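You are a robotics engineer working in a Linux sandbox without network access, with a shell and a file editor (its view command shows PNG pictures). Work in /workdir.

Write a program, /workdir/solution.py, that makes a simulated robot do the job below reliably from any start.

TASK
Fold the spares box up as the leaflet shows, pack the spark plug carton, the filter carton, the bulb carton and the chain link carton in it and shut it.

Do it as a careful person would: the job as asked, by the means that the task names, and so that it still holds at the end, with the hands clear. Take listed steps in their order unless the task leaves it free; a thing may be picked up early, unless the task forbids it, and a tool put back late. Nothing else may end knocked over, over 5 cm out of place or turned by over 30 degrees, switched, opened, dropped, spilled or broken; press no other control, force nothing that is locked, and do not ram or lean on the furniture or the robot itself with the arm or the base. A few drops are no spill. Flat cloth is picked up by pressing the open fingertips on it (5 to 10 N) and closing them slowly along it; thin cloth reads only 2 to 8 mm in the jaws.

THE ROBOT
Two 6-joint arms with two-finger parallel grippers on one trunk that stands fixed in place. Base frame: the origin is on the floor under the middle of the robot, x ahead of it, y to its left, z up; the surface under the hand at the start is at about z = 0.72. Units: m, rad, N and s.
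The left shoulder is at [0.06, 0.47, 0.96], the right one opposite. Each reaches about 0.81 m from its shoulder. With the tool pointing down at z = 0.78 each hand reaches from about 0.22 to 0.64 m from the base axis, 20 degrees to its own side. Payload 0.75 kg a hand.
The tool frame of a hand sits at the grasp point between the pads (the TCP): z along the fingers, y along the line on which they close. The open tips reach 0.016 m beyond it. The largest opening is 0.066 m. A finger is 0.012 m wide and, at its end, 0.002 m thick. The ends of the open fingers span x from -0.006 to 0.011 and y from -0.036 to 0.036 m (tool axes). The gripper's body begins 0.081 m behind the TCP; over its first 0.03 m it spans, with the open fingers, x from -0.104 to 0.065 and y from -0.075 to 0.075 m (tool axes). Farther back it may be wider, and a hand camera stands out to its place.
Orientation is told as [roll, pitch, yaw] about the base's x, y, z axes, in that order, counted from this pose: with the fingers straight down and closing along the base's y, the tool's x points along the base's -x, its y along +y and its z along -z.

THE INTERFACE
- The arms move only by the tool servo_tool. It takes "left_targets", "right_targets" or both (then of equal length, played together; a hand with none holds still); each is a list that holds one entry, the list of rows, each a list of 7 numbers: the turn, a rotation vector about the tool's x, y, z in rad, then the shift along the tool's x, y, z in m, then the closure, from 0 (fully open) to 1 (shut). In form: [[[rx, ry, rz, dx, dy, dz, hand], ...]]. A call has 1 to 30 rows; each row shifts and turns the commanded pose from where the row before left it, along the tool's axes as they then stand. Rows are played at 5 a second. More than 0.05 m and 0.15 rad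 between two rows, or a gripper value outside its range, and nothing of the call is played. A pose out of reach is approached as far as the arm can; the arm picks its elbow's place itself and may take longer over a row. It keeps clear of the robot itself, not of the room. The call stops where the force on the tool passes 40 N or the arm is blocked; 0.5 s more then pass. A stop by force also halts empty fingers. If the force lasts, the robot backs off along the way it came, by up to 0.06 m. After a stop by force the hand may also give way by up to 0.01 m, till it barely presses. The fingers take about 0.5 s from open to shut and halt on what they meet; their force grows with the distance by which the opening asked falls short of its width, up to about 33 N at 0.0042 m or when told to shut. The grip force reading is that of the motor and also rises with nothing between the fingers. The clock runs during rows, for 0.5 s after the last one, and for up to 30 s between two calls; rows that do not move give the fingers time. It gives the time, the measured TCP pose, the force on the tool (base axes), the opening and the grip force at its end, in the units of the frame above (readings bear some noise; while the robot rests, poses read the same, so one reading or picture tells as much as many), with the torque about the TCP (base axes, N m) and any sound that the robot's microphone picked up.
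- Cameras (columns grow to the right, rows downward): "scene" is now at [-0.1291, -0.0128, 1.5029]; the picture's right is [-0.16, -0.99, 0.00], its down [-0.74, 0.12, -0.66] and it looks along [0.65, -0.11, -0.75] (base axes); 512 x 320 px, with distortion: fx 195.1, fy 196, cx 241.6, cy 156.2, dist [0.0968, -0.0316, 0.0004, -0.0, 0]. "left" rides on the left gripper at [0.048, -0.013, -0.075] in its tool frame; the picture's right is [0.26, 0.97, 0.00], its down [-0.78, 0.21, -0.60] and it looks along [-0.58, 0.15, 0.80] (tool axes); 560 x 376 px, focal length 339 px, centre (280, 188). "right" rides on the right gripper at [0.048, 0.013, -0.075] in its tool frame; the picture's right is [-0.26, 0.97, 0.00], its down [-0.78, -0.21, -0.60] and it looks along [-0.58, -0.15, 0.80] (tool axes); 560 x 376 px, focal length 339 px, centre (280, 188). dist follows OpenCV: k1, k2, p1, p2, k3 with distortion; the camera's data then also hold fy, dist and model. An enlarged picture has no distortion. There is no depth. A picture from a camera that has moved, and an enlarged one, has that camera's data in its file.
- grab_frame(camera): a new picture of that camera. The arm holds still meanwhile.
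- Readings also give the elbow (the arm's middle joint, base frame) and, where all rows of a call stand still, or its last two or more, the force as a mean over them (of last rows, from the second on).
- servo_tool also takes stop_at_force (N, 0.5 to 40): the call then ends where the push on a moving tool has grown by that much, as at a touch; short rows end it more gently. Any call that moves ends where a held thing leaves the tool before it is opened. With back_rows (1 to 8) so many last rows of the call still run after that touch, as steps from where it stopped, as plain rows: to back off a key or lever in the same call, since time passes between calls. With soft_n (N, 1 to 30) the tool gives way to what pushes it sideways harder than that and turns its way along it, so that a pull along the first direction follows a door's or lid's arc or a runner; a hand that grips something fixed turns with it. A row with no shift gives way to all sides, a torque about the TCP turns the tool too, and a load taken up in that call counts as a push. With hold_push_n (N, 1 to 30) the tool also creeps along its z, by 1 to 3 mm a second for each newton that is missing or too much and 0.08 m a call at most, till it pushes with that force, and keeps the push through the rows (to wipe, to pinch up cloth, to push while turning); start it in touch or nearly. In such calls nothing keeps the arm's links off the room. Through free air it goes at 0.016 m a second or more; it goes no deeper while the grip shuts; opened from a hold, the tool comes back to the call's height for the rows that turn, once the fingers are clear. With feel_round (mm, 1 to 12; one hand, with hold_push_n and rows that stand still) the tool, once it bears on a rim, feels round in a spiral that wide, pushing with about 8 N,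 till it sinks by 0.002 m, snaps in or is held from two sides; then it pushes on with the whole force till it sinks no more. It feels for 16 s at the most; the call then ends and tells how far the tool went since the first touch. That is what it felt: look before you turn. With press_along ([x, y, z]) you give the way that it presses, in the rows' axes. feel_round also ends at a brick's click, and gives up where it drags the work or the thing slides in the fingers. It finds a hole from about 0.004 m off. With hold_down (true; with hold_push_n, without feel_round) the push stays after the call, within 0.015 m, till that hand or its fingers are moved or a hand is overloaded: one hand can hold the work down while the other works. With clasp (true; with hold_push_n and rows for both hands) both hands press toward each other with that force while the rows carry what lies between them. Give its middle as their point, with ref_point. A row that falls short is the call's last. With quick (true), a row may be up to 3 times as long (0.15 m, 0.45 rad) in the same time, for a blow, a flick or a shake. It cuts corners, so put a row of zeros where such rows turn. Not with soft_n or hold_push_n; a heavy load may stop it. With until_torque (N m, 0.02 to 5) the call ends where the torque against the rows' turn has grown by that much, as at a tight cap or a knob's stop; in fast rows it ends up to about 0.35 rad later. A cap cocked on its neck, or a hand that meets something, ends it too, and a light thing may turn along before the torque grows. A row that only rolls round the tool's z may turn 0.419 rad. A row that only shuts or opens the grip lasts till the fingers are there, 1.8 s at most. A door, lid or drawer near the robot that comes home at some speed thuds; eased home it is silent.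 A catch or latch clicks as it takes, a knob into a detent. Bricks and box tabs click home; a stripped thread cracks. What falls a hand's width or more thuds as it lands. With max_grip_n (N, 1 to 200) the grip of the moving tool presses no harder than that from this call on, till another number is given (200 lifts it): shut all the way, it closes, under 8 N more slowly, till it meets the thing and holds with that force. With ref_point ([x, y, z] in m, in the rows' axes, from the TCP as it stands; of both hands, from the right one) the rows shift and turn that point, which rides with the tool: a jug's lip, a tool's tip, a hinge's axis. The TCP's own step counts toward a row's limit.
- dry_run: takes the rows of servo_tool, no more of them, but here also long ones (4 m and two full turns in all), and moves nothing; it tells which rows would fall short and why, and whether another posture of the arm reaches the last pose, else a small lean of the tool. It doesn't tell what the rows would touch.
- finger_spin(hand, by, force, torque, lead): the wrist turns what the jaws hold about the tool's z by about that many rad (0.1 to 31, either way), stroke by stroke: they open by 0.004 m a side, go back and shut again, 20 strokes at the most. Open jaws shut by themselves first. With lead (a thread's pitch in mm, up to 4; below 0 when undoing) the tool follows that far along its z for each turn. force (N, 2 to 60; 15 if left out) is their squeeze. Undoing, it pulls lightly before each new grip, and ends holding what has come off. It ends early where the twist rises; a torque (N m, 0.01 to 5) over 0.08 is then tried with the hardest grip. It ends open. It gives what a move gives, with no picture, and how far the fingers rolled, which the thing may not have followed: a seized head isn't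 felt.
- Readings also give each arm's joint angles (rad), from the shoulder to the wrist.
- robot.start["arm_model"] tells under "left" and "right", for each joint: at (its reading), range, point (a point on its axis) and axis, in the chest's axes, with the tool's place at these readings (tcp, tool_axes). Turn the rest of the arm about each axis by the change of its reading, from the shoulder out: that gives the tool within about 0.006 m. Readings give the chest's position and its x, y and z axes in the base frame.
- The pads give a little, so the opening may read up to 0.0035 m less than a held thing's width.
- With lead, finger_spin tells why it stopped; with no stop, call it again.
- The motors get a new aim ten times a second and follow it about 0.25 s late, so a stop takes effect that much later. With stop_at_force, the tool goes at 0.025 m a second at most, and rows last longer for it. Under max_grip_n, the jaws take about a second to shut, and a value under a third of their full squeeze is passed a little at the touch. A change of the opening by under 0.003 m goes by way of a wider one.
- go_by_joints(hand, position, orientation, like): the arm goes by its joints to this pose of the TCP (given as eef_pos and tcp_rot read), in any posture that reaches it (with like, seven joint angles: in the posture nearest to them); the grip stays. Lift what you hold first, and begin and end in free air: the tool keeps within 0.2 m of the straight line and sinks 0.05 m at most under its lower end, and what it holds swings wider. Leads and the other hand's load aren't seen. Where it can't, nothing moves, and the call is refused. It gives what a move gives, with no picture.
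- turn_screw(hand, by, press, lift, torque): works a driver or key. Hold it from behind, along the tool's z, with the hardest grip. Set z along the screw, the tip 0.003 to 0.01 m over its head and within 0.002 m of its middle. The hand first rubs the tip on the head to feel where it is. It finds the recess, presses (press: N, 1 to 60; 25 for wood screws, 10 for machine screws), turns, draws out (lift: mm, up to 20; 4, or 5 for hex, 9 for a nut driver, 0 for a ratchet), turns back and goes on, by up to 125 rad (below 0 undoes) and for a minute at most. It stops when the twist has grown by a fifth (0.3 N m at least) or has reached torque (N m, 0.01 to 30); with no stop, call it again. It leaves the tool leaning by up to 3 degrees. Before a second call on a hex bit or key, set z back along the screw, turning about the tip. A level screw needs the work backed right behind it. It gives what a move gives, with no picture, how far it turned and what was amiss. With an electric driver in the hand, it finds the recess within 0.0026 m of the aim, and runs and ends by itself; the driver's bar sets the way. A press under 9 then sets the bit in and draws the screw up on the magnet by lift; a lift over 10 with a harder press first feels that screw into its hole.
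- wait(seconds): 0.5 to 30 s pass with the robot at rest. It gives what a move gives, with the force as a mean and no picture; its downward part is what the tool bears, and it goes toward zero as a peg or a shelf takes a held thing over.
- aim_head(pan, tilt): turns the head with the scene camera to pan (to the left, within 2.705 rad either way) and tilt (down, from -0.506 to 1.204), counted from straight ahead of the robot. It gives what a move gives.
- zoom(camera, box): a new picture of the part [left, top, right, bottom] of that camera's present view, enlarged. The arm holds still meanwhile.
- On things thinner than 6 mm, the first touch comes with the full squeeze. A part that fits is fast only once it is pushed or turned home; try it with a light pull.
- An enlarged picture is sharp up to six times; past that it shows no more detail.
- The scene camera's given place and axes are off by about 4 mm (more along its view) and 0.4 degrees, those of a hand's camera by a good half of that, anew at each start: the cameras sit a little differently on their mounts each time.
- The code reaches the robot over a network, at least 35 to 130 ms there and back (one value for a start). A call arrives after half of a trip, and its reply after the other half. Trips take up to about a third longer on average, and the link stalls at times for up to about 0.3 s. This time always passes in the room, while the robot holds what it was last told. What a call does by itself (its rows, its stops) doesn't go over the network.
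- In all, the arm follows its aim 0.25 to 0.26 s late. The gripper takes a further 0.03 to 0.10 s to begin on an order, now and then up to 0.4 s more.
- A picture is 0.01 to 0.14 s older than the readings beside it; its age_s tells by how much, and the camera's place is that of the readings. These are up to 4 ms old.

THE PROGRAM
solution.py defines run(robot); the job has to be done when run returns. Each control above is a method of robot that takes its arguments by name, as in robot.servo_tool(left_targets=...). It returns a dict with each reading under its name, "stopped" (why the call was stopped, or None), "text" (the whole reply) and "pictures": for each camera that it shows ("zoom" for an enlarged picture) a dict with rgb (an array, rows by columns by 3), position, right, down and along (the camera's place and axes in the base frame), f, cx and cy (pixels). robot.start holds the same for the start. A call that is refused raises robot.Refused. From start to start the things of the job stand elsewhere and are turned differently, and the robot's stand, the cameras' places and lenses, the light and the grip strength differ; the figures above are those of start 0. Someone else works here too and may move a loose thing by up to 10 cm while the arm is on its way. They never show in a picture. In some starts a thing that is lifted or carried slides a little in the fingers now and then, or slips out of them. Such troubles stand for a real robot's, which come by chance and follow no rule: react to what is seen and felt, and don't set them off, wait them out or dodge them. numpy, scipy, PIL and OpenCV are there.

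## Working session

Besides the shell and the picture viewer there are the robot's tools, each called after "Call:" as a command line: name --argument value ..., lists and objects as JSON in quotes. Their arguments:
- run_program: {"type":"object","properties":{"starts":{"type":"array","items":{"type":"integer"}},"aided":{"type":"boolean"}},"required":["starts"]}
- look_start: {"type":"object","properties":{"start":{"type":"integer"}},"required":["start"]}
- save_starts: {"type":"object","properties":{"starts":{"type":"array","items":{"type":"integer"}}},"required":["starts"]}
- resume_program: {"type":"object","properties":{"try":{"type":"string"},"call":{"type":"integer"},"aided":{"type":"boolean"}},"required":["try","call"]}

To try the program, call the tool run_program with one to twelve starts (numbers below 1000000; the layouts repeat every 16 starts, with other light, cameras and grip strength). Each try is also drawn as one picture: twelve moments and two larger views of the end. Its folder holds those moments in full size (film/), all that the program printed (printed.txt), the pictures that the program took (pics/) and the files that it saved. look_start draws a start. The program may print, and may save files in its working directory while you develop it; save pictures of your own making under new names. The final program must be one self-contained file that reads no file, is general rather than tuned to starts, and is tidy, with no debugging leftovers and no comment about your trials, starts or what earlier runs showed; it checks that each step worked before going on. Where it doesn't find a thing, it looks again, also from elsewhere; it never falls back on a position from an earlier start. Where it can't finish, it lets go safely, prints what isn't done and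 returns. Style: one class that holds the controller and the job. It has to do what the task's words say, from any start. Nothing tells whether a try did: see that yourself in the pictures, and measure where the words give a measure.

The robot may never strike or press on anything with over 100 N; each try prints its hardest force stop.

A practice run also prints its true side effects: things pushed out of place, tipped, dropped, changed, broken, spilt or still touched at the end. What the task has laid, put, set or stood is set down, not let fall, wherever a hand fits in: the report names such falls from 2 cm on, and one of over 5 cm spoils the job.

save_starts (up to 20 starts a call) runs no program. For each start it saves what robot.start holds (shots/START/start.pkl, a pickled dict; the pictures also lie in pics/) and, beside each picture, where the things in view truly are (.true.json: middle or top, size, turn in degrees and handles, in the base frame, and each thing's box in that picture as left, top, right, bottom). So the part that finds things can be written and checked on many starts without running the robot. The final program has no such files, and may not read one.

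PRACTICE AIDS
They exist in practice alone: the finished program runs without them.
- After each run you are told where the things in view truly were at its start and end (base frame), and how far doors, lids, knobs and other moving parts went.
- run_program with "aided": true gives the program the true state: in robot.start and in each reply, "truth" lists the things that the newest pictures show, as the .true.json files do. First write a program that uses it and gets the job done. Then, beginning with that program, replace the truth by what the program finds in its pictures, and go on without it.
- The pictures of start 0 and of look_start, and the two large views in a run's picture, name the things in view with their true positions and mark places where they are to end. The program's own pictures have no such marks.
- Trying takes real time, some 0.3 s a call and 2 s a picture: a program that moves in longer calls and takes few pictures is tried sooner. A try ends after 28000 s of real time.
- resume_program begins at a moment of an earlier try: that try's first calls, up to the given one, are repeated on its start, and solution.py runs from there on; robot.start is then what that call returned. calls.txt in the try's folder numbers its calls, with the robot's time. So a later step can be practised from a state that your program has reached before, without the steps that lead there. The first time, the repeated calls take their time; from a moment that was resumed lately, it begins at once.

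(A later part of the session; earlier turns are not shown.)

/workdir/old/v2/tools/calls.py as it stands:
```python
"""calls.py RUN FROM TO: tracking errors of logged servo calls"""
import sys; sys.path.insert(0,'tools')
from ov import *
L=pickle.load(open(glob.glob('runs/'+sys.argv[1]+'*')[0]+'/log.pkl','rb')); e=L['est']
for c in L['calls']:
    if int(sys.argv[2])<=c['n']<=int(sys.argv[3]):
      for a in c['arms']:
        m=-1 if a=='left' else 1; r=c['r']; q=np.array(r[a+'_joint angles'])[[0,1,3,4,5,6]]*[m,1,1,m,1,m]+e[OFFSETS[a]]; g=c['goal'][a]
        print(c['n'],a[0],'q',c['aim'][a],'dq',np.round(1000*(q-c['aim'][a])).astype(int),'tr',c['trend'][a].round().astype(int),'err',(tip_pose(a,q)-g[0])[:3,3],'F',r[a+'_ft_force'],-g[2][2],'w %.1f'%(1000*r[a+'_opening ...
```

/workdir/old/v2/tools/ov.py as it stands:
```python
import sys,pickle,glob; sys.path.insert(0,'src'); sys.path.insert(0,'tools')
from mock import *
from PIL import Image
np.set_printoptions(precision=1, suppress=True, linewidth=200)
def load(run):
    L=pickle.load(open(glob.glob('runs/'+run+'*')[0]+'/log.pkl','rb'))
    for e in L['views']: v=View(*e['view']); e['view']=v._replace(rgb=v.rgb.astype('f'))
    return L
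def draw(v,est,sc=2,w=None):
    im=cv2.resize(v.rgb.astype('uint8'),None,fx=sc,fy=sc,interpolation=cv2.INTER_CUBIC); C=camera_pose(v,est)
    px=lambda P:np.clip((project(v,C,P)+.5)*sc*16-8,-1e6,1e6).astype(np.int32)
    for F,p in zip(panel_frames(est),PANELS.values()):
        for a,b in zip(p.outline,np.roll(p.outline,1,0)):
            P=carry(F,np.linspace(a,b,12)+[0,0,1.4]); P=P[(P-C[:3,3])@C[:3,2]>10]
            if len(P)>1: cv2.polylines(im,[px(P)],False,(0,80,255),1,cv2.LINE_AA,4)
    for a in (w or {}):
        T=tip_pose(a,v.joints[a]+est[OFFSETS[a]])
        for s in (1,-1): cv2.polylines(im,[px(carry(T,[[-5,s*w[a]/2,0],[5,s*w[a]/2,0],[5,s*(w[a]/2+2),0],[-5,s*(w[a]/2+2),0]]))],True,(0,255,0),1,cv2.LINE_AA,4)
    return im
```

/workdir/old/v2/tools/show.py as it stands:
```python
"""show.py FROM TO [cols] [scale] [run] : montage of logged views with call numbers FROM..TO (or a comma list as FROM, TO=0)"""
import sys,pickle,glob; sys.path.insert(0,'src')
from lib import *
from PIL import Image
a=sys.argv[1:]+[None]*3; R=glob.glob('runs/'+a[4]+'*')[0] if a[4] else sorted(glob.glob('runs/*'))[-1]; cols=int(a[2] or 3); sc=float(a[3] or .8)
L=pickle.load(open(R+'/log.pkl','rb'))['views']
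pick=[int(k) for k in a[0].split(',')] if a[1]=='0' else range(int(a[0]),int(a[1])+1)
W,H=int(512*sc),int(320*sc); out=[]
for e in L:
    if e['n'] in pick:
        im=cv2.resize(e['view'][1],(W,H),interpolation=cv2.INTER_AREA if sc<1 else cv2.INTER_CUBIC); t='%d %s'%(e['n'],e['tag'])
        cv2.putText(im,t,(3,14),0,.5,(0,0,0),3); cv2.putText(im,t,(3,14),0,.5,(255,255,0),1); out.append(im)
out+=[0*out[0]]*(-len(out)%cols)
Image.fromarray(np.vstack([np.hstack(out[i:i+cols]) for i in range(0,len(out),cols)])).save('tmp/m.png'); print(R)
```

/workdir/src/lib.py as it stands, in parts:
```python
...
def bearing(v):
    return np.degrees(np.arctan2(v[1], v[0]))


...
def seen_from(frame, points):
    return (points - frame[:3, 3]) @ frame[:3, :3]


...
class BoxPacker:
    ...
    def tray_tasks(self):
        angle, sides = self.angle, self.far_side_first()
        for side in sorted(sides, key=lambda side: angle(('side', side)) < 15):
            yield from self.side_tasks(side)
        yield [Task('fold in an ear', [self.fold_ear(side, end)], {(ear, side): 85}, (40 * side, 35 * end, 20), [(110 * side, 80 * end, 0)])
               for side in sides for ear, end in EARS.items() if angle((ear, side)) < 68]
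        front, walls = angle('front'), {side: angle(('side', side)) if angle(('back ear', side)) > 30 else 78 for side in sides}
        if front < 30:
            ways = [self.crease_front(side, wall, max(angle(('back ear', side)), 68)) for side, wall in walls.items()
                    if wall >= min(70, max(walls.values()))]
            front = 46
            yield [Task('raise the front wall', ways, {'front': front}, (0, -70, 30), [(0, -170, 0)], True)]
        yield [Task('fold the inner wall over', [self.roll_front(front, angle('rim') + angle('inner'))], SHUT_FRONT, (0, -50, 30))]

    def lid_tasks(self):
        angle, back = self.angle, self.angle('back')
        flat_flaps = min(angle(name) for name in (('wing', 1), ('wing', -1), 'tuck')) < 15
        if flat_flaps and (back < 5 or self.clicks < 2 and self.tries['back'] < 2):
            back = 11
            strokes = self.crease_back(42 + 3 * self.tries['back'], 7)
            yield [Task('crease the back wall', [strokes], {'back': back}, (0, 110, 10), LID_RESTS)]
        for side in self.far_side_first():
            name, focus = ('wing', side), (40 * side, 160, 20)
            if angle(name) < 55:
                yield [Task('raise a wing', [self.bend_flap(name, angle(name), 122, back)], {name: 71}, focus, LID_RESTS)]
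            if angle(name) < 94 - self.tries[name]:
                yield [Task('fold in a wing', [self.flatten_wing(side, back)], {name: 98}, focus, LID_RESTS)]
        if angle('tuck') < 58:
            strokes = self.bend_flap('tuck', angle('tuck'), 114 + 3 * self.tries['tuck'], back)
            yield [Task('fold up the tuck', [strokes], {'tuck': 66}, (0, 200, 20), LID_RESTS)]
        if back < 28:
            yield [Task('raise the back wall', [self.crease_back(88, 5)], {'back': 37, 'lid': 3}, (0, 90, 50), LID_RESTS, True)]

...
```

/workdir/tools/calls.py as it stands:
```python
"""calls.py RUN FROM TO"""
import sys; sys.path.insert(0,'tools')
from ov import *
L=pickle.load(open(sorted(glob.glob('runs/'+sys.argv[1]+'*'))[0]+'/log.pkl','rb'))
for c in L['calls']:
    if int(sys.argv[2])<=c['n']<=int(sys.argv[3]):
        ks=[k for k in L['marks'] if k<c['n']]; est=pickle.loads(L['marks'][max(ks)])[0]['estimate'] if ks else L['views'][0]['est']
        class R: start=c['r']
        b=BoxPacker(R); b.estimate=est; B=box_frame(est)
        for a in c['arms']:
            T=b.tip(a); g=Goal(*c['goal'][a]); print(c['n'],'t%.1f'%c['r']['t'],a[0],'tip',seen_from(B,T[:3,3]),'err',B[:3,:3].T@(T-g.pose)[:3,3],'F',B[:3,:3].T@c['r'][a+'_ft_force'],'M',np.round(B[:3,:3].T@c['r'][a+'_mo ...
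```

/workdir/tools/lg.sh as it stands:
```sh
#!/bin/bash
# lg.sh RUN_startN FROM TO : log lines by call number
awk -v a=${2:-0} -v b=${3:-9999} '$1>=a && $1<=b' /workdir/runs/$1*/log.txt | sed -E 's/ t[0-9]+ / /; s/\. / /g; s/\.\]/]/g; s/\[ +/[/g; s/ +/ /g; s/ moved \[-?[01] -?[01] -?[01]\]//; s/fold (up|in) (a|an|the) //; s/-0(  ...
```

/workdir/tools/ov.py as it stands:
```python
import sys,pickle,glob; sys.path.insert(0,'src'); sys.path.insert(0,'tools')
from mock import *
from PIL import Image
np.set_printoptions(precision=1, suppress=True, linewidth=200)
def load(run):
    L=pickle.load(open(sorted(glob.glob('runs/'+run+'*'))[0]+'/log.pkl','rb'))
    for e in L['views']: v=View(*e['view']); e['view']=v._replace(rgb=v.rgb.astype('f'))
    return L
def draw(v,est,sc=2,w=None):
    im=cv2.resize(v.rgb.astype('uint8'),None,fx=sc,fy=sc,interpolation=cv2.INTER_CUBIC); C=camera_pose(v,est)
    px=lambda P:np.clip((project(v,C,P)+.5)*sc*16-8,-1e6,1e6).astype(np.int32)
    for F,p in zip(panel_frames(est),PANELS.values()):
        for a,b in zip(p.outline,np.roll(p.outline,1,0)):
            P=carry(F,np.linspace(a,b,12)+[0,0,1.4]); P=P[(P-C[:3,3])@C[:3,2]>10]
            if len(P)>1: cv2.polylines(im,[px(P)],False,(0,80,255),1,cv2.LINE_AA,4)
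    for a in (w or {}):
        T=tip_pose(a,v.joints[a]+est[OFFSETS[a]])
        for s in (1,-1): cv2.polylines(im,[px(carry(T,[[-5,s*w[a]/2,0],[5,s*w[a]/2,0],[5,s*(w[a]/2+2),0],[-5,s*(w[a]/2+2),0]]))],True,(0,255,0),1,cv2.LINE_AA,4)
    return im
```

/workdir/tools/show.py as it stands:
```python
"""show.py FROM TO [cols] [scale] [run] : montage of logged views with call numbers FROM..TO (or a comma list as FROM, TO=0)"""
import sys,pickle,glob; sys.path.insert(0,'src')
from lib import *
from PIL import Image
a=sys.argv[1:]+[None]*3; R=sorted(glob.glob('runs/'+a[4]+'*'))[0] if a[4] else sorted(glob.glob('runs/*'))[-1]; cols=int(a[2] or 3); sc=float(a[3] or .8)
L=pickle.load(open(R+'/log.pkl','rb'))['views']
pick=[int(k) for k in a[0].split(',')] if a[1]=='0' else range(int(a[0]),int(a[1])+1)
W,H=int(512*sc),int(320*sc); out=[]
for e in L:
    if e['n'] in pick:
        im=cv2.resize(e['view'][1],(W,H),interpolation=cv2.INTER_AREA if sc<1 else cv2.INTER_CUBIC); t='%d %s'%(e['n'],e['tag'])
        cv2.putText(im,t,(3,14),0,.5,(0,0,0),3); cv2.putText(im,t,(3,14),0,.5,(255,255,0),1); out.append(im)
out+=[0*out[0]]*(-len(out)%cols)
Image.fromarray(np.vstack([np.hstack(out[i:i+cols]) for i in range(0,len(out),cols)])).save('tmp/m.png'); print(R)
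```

View /workdir/tmp/m.png

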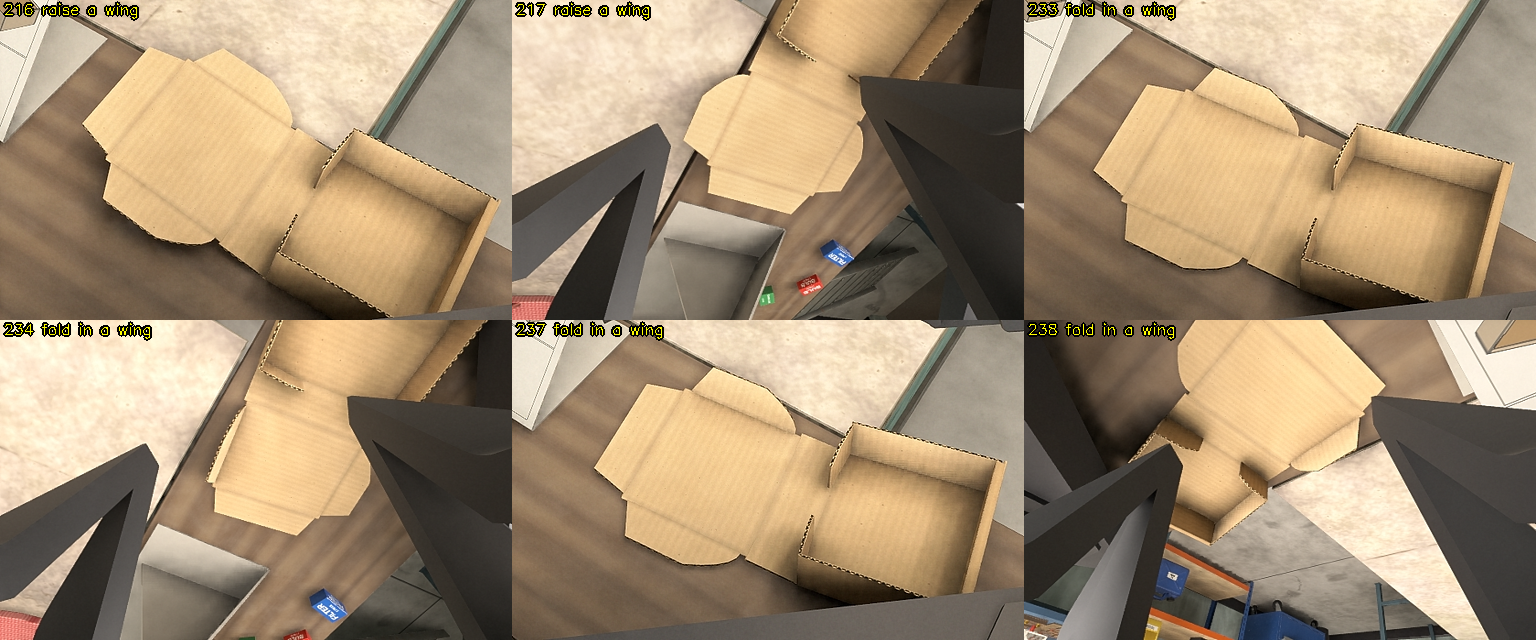

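```bash
cd /workdir && cat src/c_vision.py
```

```text
    # ---- Seeing ----

    def view(self, camera, picture):
        axes = np.stack([picture['right'], picture['down'], picture['along']], 1)
        place = pose(1000 * np.array(picture['position']), Rotation.from_matrix(axes).as_matrix())
        if camera != 'scene':
            place = np.linalg.inv(self.read_tcp(camera)) @ place
        return View(camera, np.asarray(picture['rgb'], np.float32), picture['f'],
                    np.array([picture['cx'], picture['cy']]) - 0.5,
                    {arm: self.read_joints(arm) for arm in ARMS}, place)

    def hand_view(self, arm):
        return self.view(arm, self.robot.grab_frame(camera=arm)['pictures'][arm])

    def scene_view(self, point, width):
        """An enlarged scene picture round a point, about `width` mm across."""
        scene, size = self.scene, np.array(self.scene['rgb'].shape[1::-1])
        ray = np.asarray(point) / 1000 - scene['position']
        flat = np.array([ray @ scene['right'], ray @ scene['down']]) / (ray @ scene['along'])
        flat *= 1 + scene['dist'][0] * (flat @ flat) + scene['dist'][1] * (flat @ flat) ** 2
        half = size / 2 * min(1.0, width * scene['f'] / (1000 * (ray @ scene['along']) * size[0]))
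        middle = np.clip(flat * [scene['f'], scene['fy']] + [scene['cx'], scene['cy']], half, size - half)
        box = np.r_[middle - half, middle + half].tolist()
        return self.view('scene', self.robot.zoom(camera='scene', box=box)['pictures']['zoom'])

    def top_view(self, view, low, high, height, cell):
        """The picture laid on a level plane; rows run along x and columns along y."""
        x, y = np.meshgrid(np.arange(low[0], high[0], cell), np.arange(low[1], high[1], cell), indexing='ij')
        points = np.stack([x, y, np.full_like(x, BENCH_Z + height)], -1)
        return sample(view.rgb, project(view, camera_pose(view, self.estimate), points))

    def match_blank(self, view, middle, reach, yaws):
        """Best match of the flat blank's outline near a place: its score and x, y, yaw."""
        cell, radius = 3.0, 104
        low = np.asarray(middle) - reach - radius * cell
        top = cv2.GaussianBlur(self.top_view(view, low, 2 * np.asarray(middle) - low, CARD, cell), (3, 3), 0.7)
        gx, gy = (np.nan_to_num(np.gradient(np.log(top + 20), axis=k)) for k in (0, 1))
        energy = (gx * gx + gy * gy).sum(2) + 0.01
        field = np.dstack([(gx * gx - gy * gy).sum(2) / energy, (2 * gx * gy).sum(2) / energy])
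        field = cv2.GaussianBlur(field.astype(np.float32), (0, 0), 0.8)
        cut = MARK_BEYOND < 0
        best = (-1.0, None)
        for yaw in yaws:
            cells = np.round(MARK_POINT[cut] @ about([0, 0, 1], yaw).T / cell).astype(int) + radius
            twice = 2 * (bearing(MARK_NORMAL[cut].T) + yaw)
            template = np.zeros((2 * radius + 1, 2 * radius + 1, 2), np.float32)
            template[cells[:, 0], cells[:, 1]] = np.stack([cos(twice), sin(twice)], 1)
            scores = cv2.matchTemplate(field, template, cv2.TM_CCORR) / cut.sum()
            if scores.max() > best[0]:
                best = scores.max(), np.r_[low + cell * (np.array(np.unravel_index(scores.argmax(), scores.shape))
                                                         + radius), yaw]
        return best

    def seen_marks(self, view, estimate):
        """The edge marks that a view should show: their numbers, blank places, pixels and pixel normals."""
        frames, camera = panel_frames(estimate), camera_pose(view, estimate)
        eyes = np.einsum('nji,nj->ni', frames[:, :3, :3], camera[:3, 3] - frames[:, :3, 3])
        facing = np.sign(eyes[:, 2] - CARD / 2)
        bent = np.einsum('ni,ni->n', frames[MARK_OWNER, :3, 2], frames[MARK_BEYOND, :3, 2]) < 0.8
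        numbers = np.flatnonzero((MARK_BEYOND < 0) | bent)
        owners = MARK_OWNER[numbers]
        local = MARK_POINT[numbers] + np.outer(facing[owners], [0, 0, CARD / 2])
        points = on_panels(frames, owners, local)
        rays = unit(eyes[owners] - local)
        seen = (np.abs(rays[:, 2]) > 0.1) | ((rays * MARK_NORMAL[numbers]).sum(1) > 0)
        for k, panel in enumerate(PANELS.values()):
            there = (points - frames[k, :3, 3]) @ frames[k, :3, :3]
            behind = np.flatnonzero(seen & (facing[k] * (there[:, 2] - CARD / 2) < 0) & (MARK_BEYOND[numbers] != k))
            ray = eyes[k] - there[behind]
            seen[behind] = ~within(panel.outline, there[behind] + ray * (CARD / 2 - there[behind, 2:]) / ray[:, 2:])
        pixels = project(view, camera, points)
        seen &= ((pixels > 4) & (pixels < np.array(view.rgb.shape[1::-1]) - 5)).all(1)
        numbers, owners, local, pixels = numbers[seen], owners[seen], local[seen], pixels[seen]
        along, out = (project(view, camera, on_panels(frames, owners, local + way)) - pixels
                      for way in (np.cross(MARK_NORMAL[numbers], [0, 0, 1]), MARK_NORMAL[numbers]))
        normals = unit(along[:, ::-1] * [1, -1] + 1e-9)
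        return numbers, local, pixels, normals * np.sign((normals * out).sum(1))[:, None]

    def find_edges(self, view, estimate, reach):
        """Look for an edge up to `reach` pixels either side of each mark."""
        numbers, local, pixels, normals = self.seen_marks(view, estimate)
        if not len(numbers):
            return numbers, local, pixels, normals
        offsets = np.arange(-reach - 1.5, reach + 1.6, 0.5)
        profile = np.log(sample(view.rgb, pixels[:, None] + offsets[:, None] * normals[:, None]) + 60)
        change = profile[:, 2:] - profile[:, :-2]
        inside = np.isfinite(change).all((1, 2))
        change = np.nan_to_num(change)
        away = (change[..., 0] < 0) | (change[..., 2] > 2 * change[..., 0])
        strength = np.linalg.norm(change, axis=2) * away
        rows, peak = np.arange(len(numbers)), 1 + strength[:, 1:-1].argmax(1)
        before, top, after = (strength[rows, peak + k] for k in (-1, 0, 1))
        shift = offsets[peak + 1] + np.clip((before - after) / np.minimum(4 * (before - 2 * top + after), -1e-6), -0.5, 0.5)
        good = inside & (top > 0.06)
        return numbers[good], local[good], (pixels + shift[:, None] * normals)[good], normals[good]

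    @staticmethod
    def misfit(views, edges, estimate):
        frames = panel_frames(estimate)
        return np.concatenate([
            ((project(view, camera_pose(view, estimate), on_panels(frames, MARK_OWNER[numbers], local)) - pixels)
             * normals).sum(1) for view, (numbers, local, pixels, normals) in zip(views, edges)])

    def adjust(self, views, edges, estimate, prior, spread, scale):
        """Robust least squares on the entries of the estimate that have a spread."""
        free = np.flatnonzero(spread)
        estimate = estimate.copy()
        for _ in range(2):
            misfit = self.misfit(views, edges, estimate)
            slopes = np.stack([(self.misfit(views, edges, estimate + np.eye(ESTIMATE_SIZE)[k] * spread[k] * 1e-3)
                                - misfit) / 1e-3 for k in free], 1)
            off, step = (estimate - prior)[free] / spread[free], np.zeros(len(free))
            for _ in range(6):
                weighted = slopes.T * (0.4 / max(scale, 1) ** 2 / (1 + ((misfit + slopes @ step) / scale) ** 2))
                step = -np.linalg.solve(weighted @ slopes + np.eye(len(free)), weighted @ misfit + off)
            estimate[free] += step * spread[free]
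        return estimate

    def fit(self, views, prior, spread, reaches=(8, 5, 3, 2)):
        estimate = prior
        for reach in reaches:
            edges = [self.find_edges(view, estimate, reach) for view in views]
            estimate = self.adjust(views, edges, estimate, prior, spread, reach / 4)
        return estimate, edges

    def blank_edges(self, view):
        """The flat blank's edges in a view whose camera may be far from where it is thought to be."""
        guess, spread = self.estimate.copy(), np.zeros(ESTIMATE_SIZE)
        guess[PLACE] = self.match_blank(view, guess[:2], 36, guess[2] + np.arange(-8, 8.1, 1))[1]
        spread[MOUNT[view.camera]] = [0.05] * 3 + [10] * 3
        return self.fit([view], guess, spread, (12, 8, 5, 3, 2))[1][0]

    def find_blank(self):
        """Find the flat blank with the scene camera, which turns to look round if need be."""
        for pan in (-0.12, -0.45, 0.2):
            self.reply = self.robot.aim_head(pan=pan, tilt=0.82)
            self.scene = self.robot.grab_frame(camera='scene')['pictures']['scene']
            middle = turn_z(pan) @ [410, -130, BENCH_Z]
            score, place = self.match_blank(self.scene_view(middle, 900), middle[:2], 230, np.arange(0, 360, 2.0))
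            if score > 0.2:
                self.estimate = np.r_[place, self.estimate[3:]]
                return
        raise Trouble('the flat box is not to be seen')

    def calibrate(self, views):
        """Work out joint offsets, camera mounts and colour casts from views of the flat blank; False if they disagree."""
        prior, spread = np.zeros(ESTIMATE_SIZE), np.zeros(ESTIMATE_SIZE)
        prior[PLACE], spread[PLACE] = self.estimate[PLACE], [30, 30, 5]
        spread[MOUNT['scene']] = [0.007] * 3 + [4, 4, 8]
        for arm in ARMS:
            spread[OFFSETS[arm]] = [0.005, 0.005, 0.007, 0.03, 0.03, 0.04]
            spread[MOUNT[arm]] = [0.004] * 3 + [2.2] * 3
        estimate, edges = prior, [self.blank_edges(view) for view in views]
        for scale in (20, 4, 1, 0.5):
            estimate = self.adjust(views, edges, estimate, prior, spread, scale)
        for reach in (5, 3):
            edges = [self.find_edges(view, estimate, reach) for view in views]
            estimate = self.adjust(views, edges, estimate, prior, spread, reach / 5)
        self.misfits = [np.median(np.abs(np.r_[self.misfit([view], [found], estimate), 9])) for view, found in zip(views, edges)]
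        if np.percentile(self.misfits, 75) > 1.2:
            return False
        self.estimate = estimate
        for camera in MOUNT:
            card = np.vstack([view.rgb[self.silhouette(view, estimate) > 0] for view in views if view.camera == camera])
            card = card[card[:, 0] > np.maximum(1.15 * card[:, 2], 0.6 * card[:, 0].max())]
            card = card[card[:, 0] <= max(250, np.percentile(card[:, 0], 5))]
            self.balance[camera] = CARD_COLOUR / np.median(card / card[:, :1], 0)
        return True

    @staticmethod
    def edge_fields(view):
        """For each pixel, finely and coarsely: cos and sin of twice its edge's angle, and its contrast; zero on the robot."""
        rgb = cv2.GaussianBlur(view.rgb, (0, 0), P['pre'])
        gy, gx = np.gradient(np.log(rgb + 30), axis=(0, 1))
        energy = (gx * gx + gy * gy).sum(2)
        total = energy + max(P['floor'] ** 2, P['noise'] * np.median(energy))
        robot = (rgb[..., 0] < 0.42 * np.percentile(rgb[..., 0], 90)) & (rgb[..., 0] < 1.25 * rgb[..., 2] + 4)
        clear = 1 - cv2.dilate(cv2.erode(robot.astype(np.float32), np.ones((4, 4))), np.ones((10, 10)))
        field = np.dstack([(gx * gx - gy * gy).sum(2), (2 * gx * gy).sum(2), P['iso'] * energy - P['base'] * total])
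        return [cv2.GaussianBlur((field * (clear / total)[..., None]).astype(np.float32), (0, 0), blur) for blur in (P['fine'], P['coarse'])]

    def agreement(self, view, field, estimate, step=1):
        """A function that tells how well the box, folded as estimated, fits a view at each of some places."""
        numbers = self.seen_marks(view, estimate)[0][::step]
        frame, camera = box_frame(estimate), camera_pose(view, estimate)
        points, ends = (on_panels(panel_frames(estimate), MARK_OWNER[numbers],
                                  MARK_POINT[numbers] + np.cross(MARK_NORMAL[numbers], [0, 0, k])) for k in (0, 1))
        x, y = (project(view, camera, ends) - project(view, camera, points)).T * seen_from(camera, points)[:, 2] / view.f
        length = np.hypot(x, y) + 1e-6
        weights = np.stack([y * y - x * x, -2 * x * y, length ** 2], 1) / (length * (1 + (MARK_BEYOND[numbers] >= 0)))[:, None]

        def at(places):
            if not len(points):
                return np.zeros(len(places))
            pixels = project(view, camera, carry(standing(places), seen_from(frame, points)))
            return step * (np.nan_to_num(sample(field, pixels)) * weights).sum((1, 2))

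        return at

    def scorer(self, sights, estimate, coarse=False):
        """A function that tells how well the box fits some views, each with its edge fields, at each of some places."""
        fits = [self.agreement(view, fields[coarse], estimate, 4 if coarse else 1) for view, fields in sights]
        return lambda places: sum(fit(places) for fit in fits)

    def located(self, sights, estimate, far=False):
        """The estimate with the box at the place that fits best."""
        if far:
            place, _ = search(self.scorer(sights, estimate, True), estimate[PLACE], [110, 110, 27], [22, 22, 9], 1)
            estimate = np.r_[place, estimate[3:]]
        return np.r_[search(self.scorer(sights, estimate), estimate[PLACE], [5, 5, 3], 4, 2)[0], estimate[3:]]

    @staticmethod
    def silhouette(view, estimate):
        mask, camera = np.zeros(view.rgb.shape[:2], np.uint8), camera_pose(view, estimate)
        for frame, panel in zip(panel_frames(estimate), PANELS.values()):
            cv2.fillPoly(mask, [np.int32(8 * project(view, camera, carry(frame, panel.outline)))], 1, shift=3)
        return mask

    def card_likeness(self, view, estimate):
        """For each pixel, from -1 to 1, how much more common its colour is on the box than round it."""
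        red, green, blue = np.moveaxis(np.log(cv2.GaussianBlur(view.rgb, (0, 0), 1.5) + 4), 2, 0)
        bins = np.ravel_multi_index(np.int32([(red - 2.5) * 7, (red - green) * 40, (green - blue) * 25]), (24, 24, 24), 'clip')
        on_box = self.silhouette(view, estimate) > 0
        on, off = (gaussian_filter(np.bincount(bins[part], minlength=24 ** 3).reshape(24, 24, 24) / (part.sum() + 1), 0.6).ravel()
                   for part in (on_box, ~on_box))
        return np.float32((on - off) / (on + off + 1e-4))[bins]

    def measure(self, views, other, doubtful):
        """Find the box's place and folds, starting from the estimate or another. Doubtful folds may have any angle."""
        sights, guesses = [(view, self.edge_fields(view)) for view in views], np.unique([self.estimate, other], axis=0)
        fixed = SHUT_FRONT if self.front_is_shut() and 'front' not in doubtful else {}
        groups = [group for group in FOLD_GROUPS if group[0] not in fixed
                  and (group[0] in doubtful or guesses[:, HINGE[group[0]]].any())]

        def fit(estimate, coarse=False):
            return self.scorer(sights, estimate, coarse)(estimate[None, PLACE])[0]

        def score(estimate, coarse=False):
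            covered = sum(card.ravel() @ self.silhouette(view, estimate).ravel() for view, card in zip(views, cards))
            return fit(estimate, coarse) + P['area'] * covered - P['pull'] * np.minimum(np.abs(estimate - guesses).min(0), 30)[3:].sum()

        def refolded(estimate, group, steps, coarse=False):
            ways = np.array([FOLDS[name] for name in group])
            trials = estimate + grid(*[steps] * len(group)) @ ways
            angles = trials[:, ways.any(0)]
            return sorted([estimate, *trials[((angles > -3) & (angles < 115)).all(1)]], key=lambda trial: -score(trial, coarse))

        best = max((self.located(sights, guess, True) for guess in guesses), key=fit)
        cards = [self.card_likeness(view, best) for view in views]
        for group in groups:
            if group[0] in doubtful:
                starts = [best] + refolded(best, group, np.arange(-240, 240, 4 * len(group)), True)[:5]
                best = self.located(sights, max((refolded(start, group, np.arange(-4, 5, 2))[0] for start in starts), key=score))
        for steps in (np.arange(-12, 13, 3), np.arange(-2, 3)):
            for group in groups:
                best = refolded(best, group, steps)[0]
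            best = self.located(sights, best)
        self.estimate = best
        if self.front_is_shut():
            self.estimate = folded(best, SHUT_FRONT)
        return fit(best)

    def box_view(self, focus=None):
        """A scene picture of the box, shifted toward a point in its frame."""
        points = self.box_points()
        middle = (points.min(0) + points.max(0)) / 2
        return self.scene_view(carry(box_frame(self.estimate), middle if focus is None else (middle + focus) / 2), 520)

    def box_stays(self):
        """Whether the scene camera still shows the box where it was."""
        view = self.box_view()
        sights = [(view, self.edge_fields(view))]
        places = np.array([self.estimate[PLACE], self.located(sights, self.estimate, True)[PLACE]])
        here, there = self.scorer(sights, self.estimate)(places)
        return np.linalg.norm(places[1] - places[0]) < 6 or there < max(1.5 * here, 100)

    def find_rectangle(self, view, image, frame, size, guess, spans):
        """Where a rectangle that stands in `frame` on the bench is brightest against its surroundings."""
        rings = np.array([[*(np.array(size) / 2 + out) * side, 0] for out in (-24, -12, -3, 3, 12, 24)
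                          for t in np.linspace(-1, 1, 15) for side in ((t, 1), (t, -1), (1, t), (-1, t))])
        weights, camera = np.repeat([2.0, -2], len(rings) // 2) / len(rings), camera_pose(view, self.estimate)

        def contrast(places):
            return np.nan_to_num(sample(image, project(view, camera, carry(standing(places) @ frame, rings)))) @ weights

        return search(contrast, np.array(guess), spans, 11)

    def find_room(self):
        """Find the bench, the leaflet on it, and where the pale table that is level with it begins."""
        view = self.scene_view([520, -30, BENCH_Z + 40], 1500)
        rgb = cv2.GaussianBlur(view.rgb, (0, 0), 0.8) + 8
        warmth = np.clip(np.log(rgb[..., 0] / rgb[..., 2]), 0.1, 0.5)
        light = rgb[..., 2] / np.percentile(rgb[..., 2], 97)
        place, _ = self.find_rectangle(view, warmth, np.eye(4), BENCH, [460, -80, 45], [200, 200, 25])
        self.bench = standing(place)
        length, depth, height = LEAFLET
        face = pose([0, depth / 4, height / 2], about([1, 0, 0], bearing([-depth / 2, height])))
        place, contrast = self.find_rectangle(view, np.clip(light, 0.4, 0.85) - warmth, face, (length, np.hypot(depth / 2, height)),
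                                              [*carry(self.bench, [280, -90, 0])[:2], place[2]], [140, 140, 20])
        self.leaflet = standing(place)
        along = np.arange(-60, -BENCH[0] / 2, -5)
        strip = carry(self.bench, grid(along, np.arange(-330, -229, 20), [0])).reshape(len(along), -1, 3)
        red = np.nan_to_num(np.median(sample(rgb[..., 0], project(view, camera_pose(view, self.estimate), strip)), 1))
        self.table_from = along[np.argmax(red < 0.75 * np.median(red[:20]))] + 10
        return contrast

    def carton_outline(self, view, name, area, size):
        """Pixels on the hull of a carton's colour within an area; None if there is too little of it."""
        rgb = np.float32(cv2.GaussianBlur(view.rgb, (0, 0), 0.7) * self.balance[view.camera] / 255)
        hue, saturation, value = cv2.split(cv2.cvtColor(rgb, cv2.COLOR_RGB2HSV))
        camera, (low, high) = camera_pose(view, self.estimate), CARTONS[name][1]
        palest = np.full(hue.shape, 0.2)
        if low < 60 < high:  # yellow must be told from the card, which is paler or browner
            box = project(view, camera, carry(box_frame(self.estimate), 1.1 * self.box_points()))
            cv2.fillConvexPoly(palest, cv2.convexHull(box.astype(np.int32)), 0.42)
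            palest = np.maximum(palest, (64 - hue) / 40)
        rays = np.dstack([(np.dstack(np.indices(hue.shape)[::-1]) - view.centre) / view.f, np.ones_like(hue)])
        depth = (BENCH_Z + 22 - camera[2, 3]) / np.minimum(rays @ camera[2, :3], -0.05)
        there = (np.abs(seen_from(area, carry(camera, depth[..., None] * rays))[..., :2]) < np.array(size) / 2).all(2)
        mask = ((hue - low) % 360 < high - low) & (saturation > palest) & (saturation * value > 0.15) & there
        patch = largest_patch(cv2.morphologyEx(mask.astype(np.uint8), cv2.MORPH_CLOSE, np.ones((9, 9))))
        if ((depth[patch] / view.f) ** 2).sum() > 200:
            return cv2.convexHull(np.argwhere(patch)[:, ::-1].copy())[:, 0]

    def fit_carton(self, name, views, area, size, bases=(0,)):
        """The carton, on one of its sides and at one of some heights, that best explains its outlines in views."""
        ways = np.stack([cos(np.arange(0, 360, 10)), sin(np.arange(0, 360, 10))])
        seen = [(view, camera_pose(view, self.estimate), outline) for view in views
                for outline in [self.carton_outline(view, name, area, size)] if outline is not None]
        if not seen:
            return None

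        def match(stance, base, places):
            points, total = carry(standing(places), corners(stance) + [0, 0, base]), 0
            for view, camera, outline in seen:
                over = (outline @ ways).max(0) + 0.3 - (project(view, camera, points) @ ways).max(1)
                over *= seen_from(camera, points[0, 0])[2] / view.f
                total -= np.where(over > 0, over, np.log1p(np.abs(over))).mean(1) / len(seen)
            return total

        view, camera, outline = seen[0]
        ray = camera[:3, :3] @ [*((outline.min(0) + outline.max(0)) / 2 - view.centre) / view.f, 1]
        fits = []
        for order, doubt in (((0, 1, 2), 0), ((0, 2, 1), 0.35), ((1, 2, 0), 0.5)):
            for base in bases:
                stance = np.array(CARTONS[name][0], float)[list(order)]
                guess = np.r_[(camera[:3, 3] + ray * (BENCH_Z + base + stance[2] / 2 - camera[2, 3]) / ray[2])[:2], 0]
                place, score = search(partial(match, stance, base), guess, [18, 18, 90], 6, 4)
                fits.append((score - doubt - base / 20, Carton(standing(place) @ shifted(0, 0, base), stance)))
        return max(fits, key=lambda fit: fit[0])[1]
```

```bash
cd /workdir && cat > tmp/q.py <<'E'
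import sys; sys.path.insert(0,'tools')
from ov import *
for R_,ns in (('060_start44',(216,225,233,237,245,248,259)),('060_start37',(317,326,330,340))):
    L=pickle.load(open('runs/'+R_+'/log.pkl','rb'))
    for v in L['views']:
        if v['n'] in ns: print(R_,v['n'],{k:x for k,x in v['truth']['spares box'].items() if k not in('name','box','handles')})
    m=pickle.loads(L['marks'][max(L['marks'])])[0]; print(m['bench'][:2,3],bearing(m['bench'][:,0]),m['table_from'],seen_from(m['bench'],np.array([282,-426,720])))
E
python tmp/q.py; python tools/show.py 225,233,245,248 0 2 1.4 060_start44
```

```text
060_start44 216 {'centre': [0.294, -0.425, 0.721], 'size': [0.173, 0.143, 0.003], 'yaw': -44.0, 'tilt': 0, 'foot_top_z': [0.72, 0.723]}
060_start44 225 {'centre': [0.291, -0.429, 0.721], 'size': [0.173, 0.143, 0.003], 'yaw': -42.0, 'tilt': 0, 'foot_top_z': [0.72, 0.723]}
060_start44 233 {'centre': [0.285, -0.424, 0.736], 'size': [0.173, 0.143, 0.003], 'yaw': -37.0, 'tilt': 12, 'foot_top_z': [0.72, 0.752]}
060_start44 237 {'centre': [0.285, -0.424, 0.736], 'size': [0.173, 0.143, 0.003], 'yaw': -37.0, 'tilt': 11, 'foot_top_z': [0.72, 0.751]}
060_start44 245 {'centre': [0.284, -0.423, 0.735], 'size': [0.173, 0.143, 0.003], 'yaw': -31.0, 'tilt': 11, 'foot_top_z': [0.72, 0.75]}
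060_start44 248 {'centre': [0.284, -0.423, 0.734], 'size': [0.173, 0.143, 0.003], 'yaw': -31.0, 'tilt': 10, 'foot_top_z': [0.72, 0.749]}
060_start44 259 {'centre': [0.59, -0.406, 0.721], 'size': [0.173, 0.143, 0.003], 'yaw': 69.0, 'tilt': 0, 'foot_top_z': [0.72, 0.723]}
[ 399.1 -159.1] 44.26136363636363 -195.0 [-270.1 -109.4    0. ]
060_start37 317 {'centre': [0.424, -0.396, 0.721], 'size': [0.173, 0.143, 0.003], 'yaw': 19.0, 'tilt': 0, 'foot_top_z': [0.72, 0.723]}
060_start37 326 {'centre': [0.422, -0.386, 0.762], 'size': [0.173, 0.143, 0.003], 'yaw': 17.0, 'tilt': 34, 'foot_top_z': [0.72, 0.804]}
060_start37 330 {'centre': [0.422, -0.386, 0.762], 'size': [0.173, 0.143, 0.003], 'yaw': 17.0, 'tilt': 34, 'foot_top_z': [0.72, 0.804]}
060_start37 340 {'centre': [0.447, -0.393, 0.721], 'size': [0.173, 0.143, 0.003], 'yaw': 12.0, 'tilt': 0, 'foot_top_z': [0.72, 0.723]}
[ 458.2 -158.5] 44.51988636363637 -185.0 [-313.2  -67.2    0. ]
runs/060_start44
```

View /workdir/tmp/m.png

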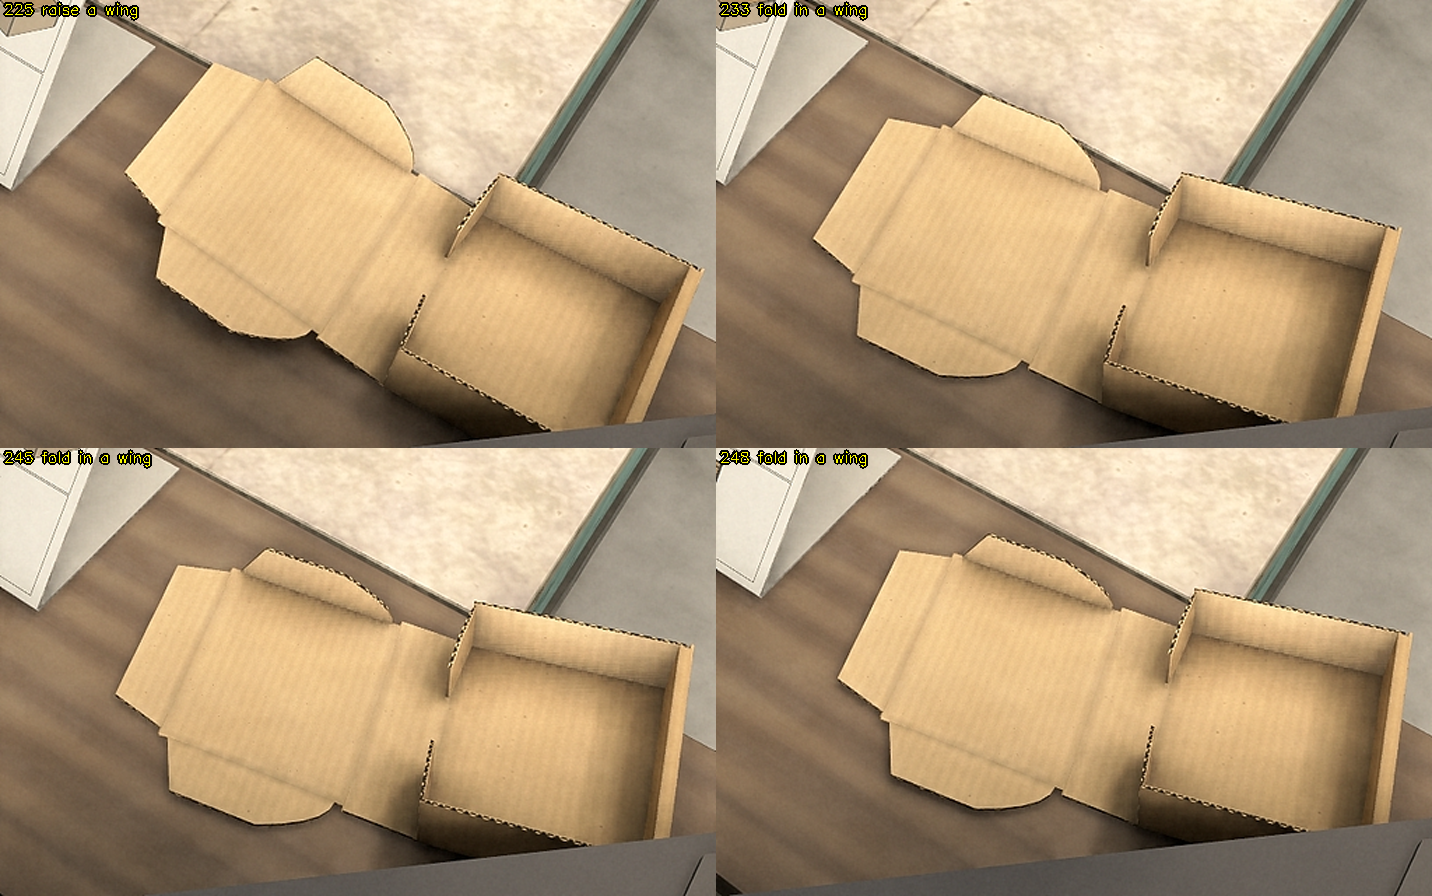

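```bash
cd /workdir && for r in runs/059* runs/060*; do s=${r#runs/}; echo "$s: $(tools/lg.sh $s 0 9999 200 | grep -E 'SOUND|inner wall over|crease the back' | sed -E 's/\[[-0-9 ]+\] (moved \[[-0-9 ]+\] )?//; s/ s\+.*//; s/\|.*//; s/fold the inner wall over/ROLL/; s/crease the back wall/BACK/; s/SOUND ..heard://' | tr '\n' ';' | cut -c1-260)"; done; python tools/calls.py 060_start37 191 194;  python tools/calls.py 060_start42 186 189; python tools/calls.py 060_start33 174 177; python tools/calls.py 060_start35 169 172
```

```text
059_start16: 176  click, click'];180 ROLL [2.0, 10.6] fro90 rim80 inn99;190 BACK [8.5] bac11 ;
059_start19: 
059_start22: 
059_start25: 186 ROLL [1.9, 9.1] fro90 rim76 inn103;191  click, click'];196 BACK [8.4] rim79 inn100 bac12 ;
059_start28: 176 ROLL [1.8, 9.9] fro90 rim76 inn102;192  click, click'];197 BACK [8.4] bac13 ;
059_start29: 196  click, click'];200 ROLL [2.0, 10.6] fro90 rim80 inn99;210 BACK [8.4] bac9 ;
060_start33: 176  click, click'];180 ROLL [1.8, 10.8] fro90 rim80 inn99;200 BACK [8.5] bac11 ;301 BACK [8.5] bac15 ;
060_start35: 171  click, click'];175 ROLL [2.1, 10.3] fro90 rim79 inn100;185 BACK [8.4] bac10 ;
060_start37: 197 ROLL [1.9, 9.2] fro90 rim75 inn104;207 BACK [8.4] inn100 bac13 ;217 BACK [8.4] bac15 ;337 FAILED ROLL [];341 ROLL [] tuc75 w-87 ;
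060_start38: 169  click, click'];173 ROLL [1.8, 10.4] fro90 rim80 inn99;192 BACK [8.3] bac10 ;
060_start39: 
060_start42: 192 ROLL [1.9, 9.0] fro90 rim77 inn102;197  click, click'];202 BACK [8.4] bac12 ;
060_start44: 185  click, click'];189 ROLL [1.9, 10.2] fro90 rim81 inn98;199 BACK [8.3] bac13 ;
060_start46: 165  click, click'];169 ROLL [1.8, 10.3] fro90 rim80 inn99;179 BACK [8.3] bac10 ;
191 t540.1 r tip [ -1.  -64.5  54.4] err [-1.   2.3 -2. ] F [ 2.9  5.  -1.4] M [ 0.3  0.2 -0.6] w 64.3/64 g 0 
192 t543.9 r tip [  0.9 -65.1   8. ] err [ 0.9 -0.5 -0.4] F [-0.1  0.9  4.7] M [10.  -1.9 -1.1] w 9.2/0 g 33 
193 t547.9 r tip [  3.  -66.2   8.6] err [3.  0.4 1.2] F [-5.5 -6.7 15.3] M [19.8 -1.8  3.1] w 10.1/0 g 33 
194 t550.1 r tip [  1.1 -52.5 109.3] err [ 1.1 -0.9 -2.1] F [ 0.4 -1.  -3.4] M [ 0.2 -0.3  0.7] w 65.9/66 g 0 
186 t529.2 r tip [ -1.4 -63.7  51.6] err [-1.4  3.2 -4.8] F [ 6.5  1.2 -2.1] M [0.1 0.  0.1] w 64.3/64 g 0 
187 t533.1 r tip [ -1.4 -67.6   6.6] err [-1.4 -3.  -1.8] F [ 0.8 -0.8  5.5] M [8.6 3.2 0.8] w 9.0/0 g 32 
188 t537.1 r tip [ -2.4 -69.4   8.3] err [-2.4 -2.8  0.9] F [ 2.  -2.  11.6] M [19.4  4.5  0.8] w 9.7/0 g 32 
189 t539.4 r tip [  0.  -50.8 108.9] err [ 0.   0.8 -2.5] F [ 0.3 -0.9 -3.8] M [ 0.3 -0.9  0.7] w 65.9/66 g 0 
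174 t571.4 r tip [  1.7 -63.4  54.8] err [ 1.7  3.5 -1.6] F [-6.7  2.5 -1.4] M [ 0.5 -0.2  0.6] w 63.7/64 g 0 
175 t575.8 r tip [ -0.1 -70.1  11.5] err [-0.1 -5.5  3.1] F [ 1.4 -1.2  6.8] M [9.5 0.3 1. ] w 10.8/0 g 26 
176 t579.9 r tip [  0.4 -68.8  11.7] err [ 0.4 -2.2  4.3] F [ 1.5 -1.4 10.8] M [13.8  2.  -1.6] w 11.0/0 g 28 
177 t582.1 r tip [  2.5 -53.7 110.6] err [ 2.5 -2.1 -0.8] F [ 0.9 -0.  -4.4] M [ 0.2  0.5 -0.5] w 65.8/66 g 0 
169 t493.0 r tip [  0.9 -62.   56. ] err [ 0.9  4.8 -0.4] F [-5.4  4.7 -0.6] M [0.2 0.  0.6] w 64.0/64 g 0 
170 t496.8 r tip [ -1.1 -64.4   9.5] err [-1.1  0.2  1.1] F [-2.4  0.4  3.3] M [ 7.  -2.3 -0.1] w 10.3/0 g 21 
171 t500.7 r tip [ -1.2 -67.9   9.9] err [-1.2 -1.3  2.5] F [ 5.8 -4.4  9.2] M [11.  -1.4 -0.8] w 10.7/0 g 21 
172 t502.9 r tip [ -0.5 -50.9 112. ] err [-0.5  0.7  0.6] F [ 0.2 -1.6 -3.1] M [-0.3  0.5 -0.8] w 65.7/66 g 0 
```

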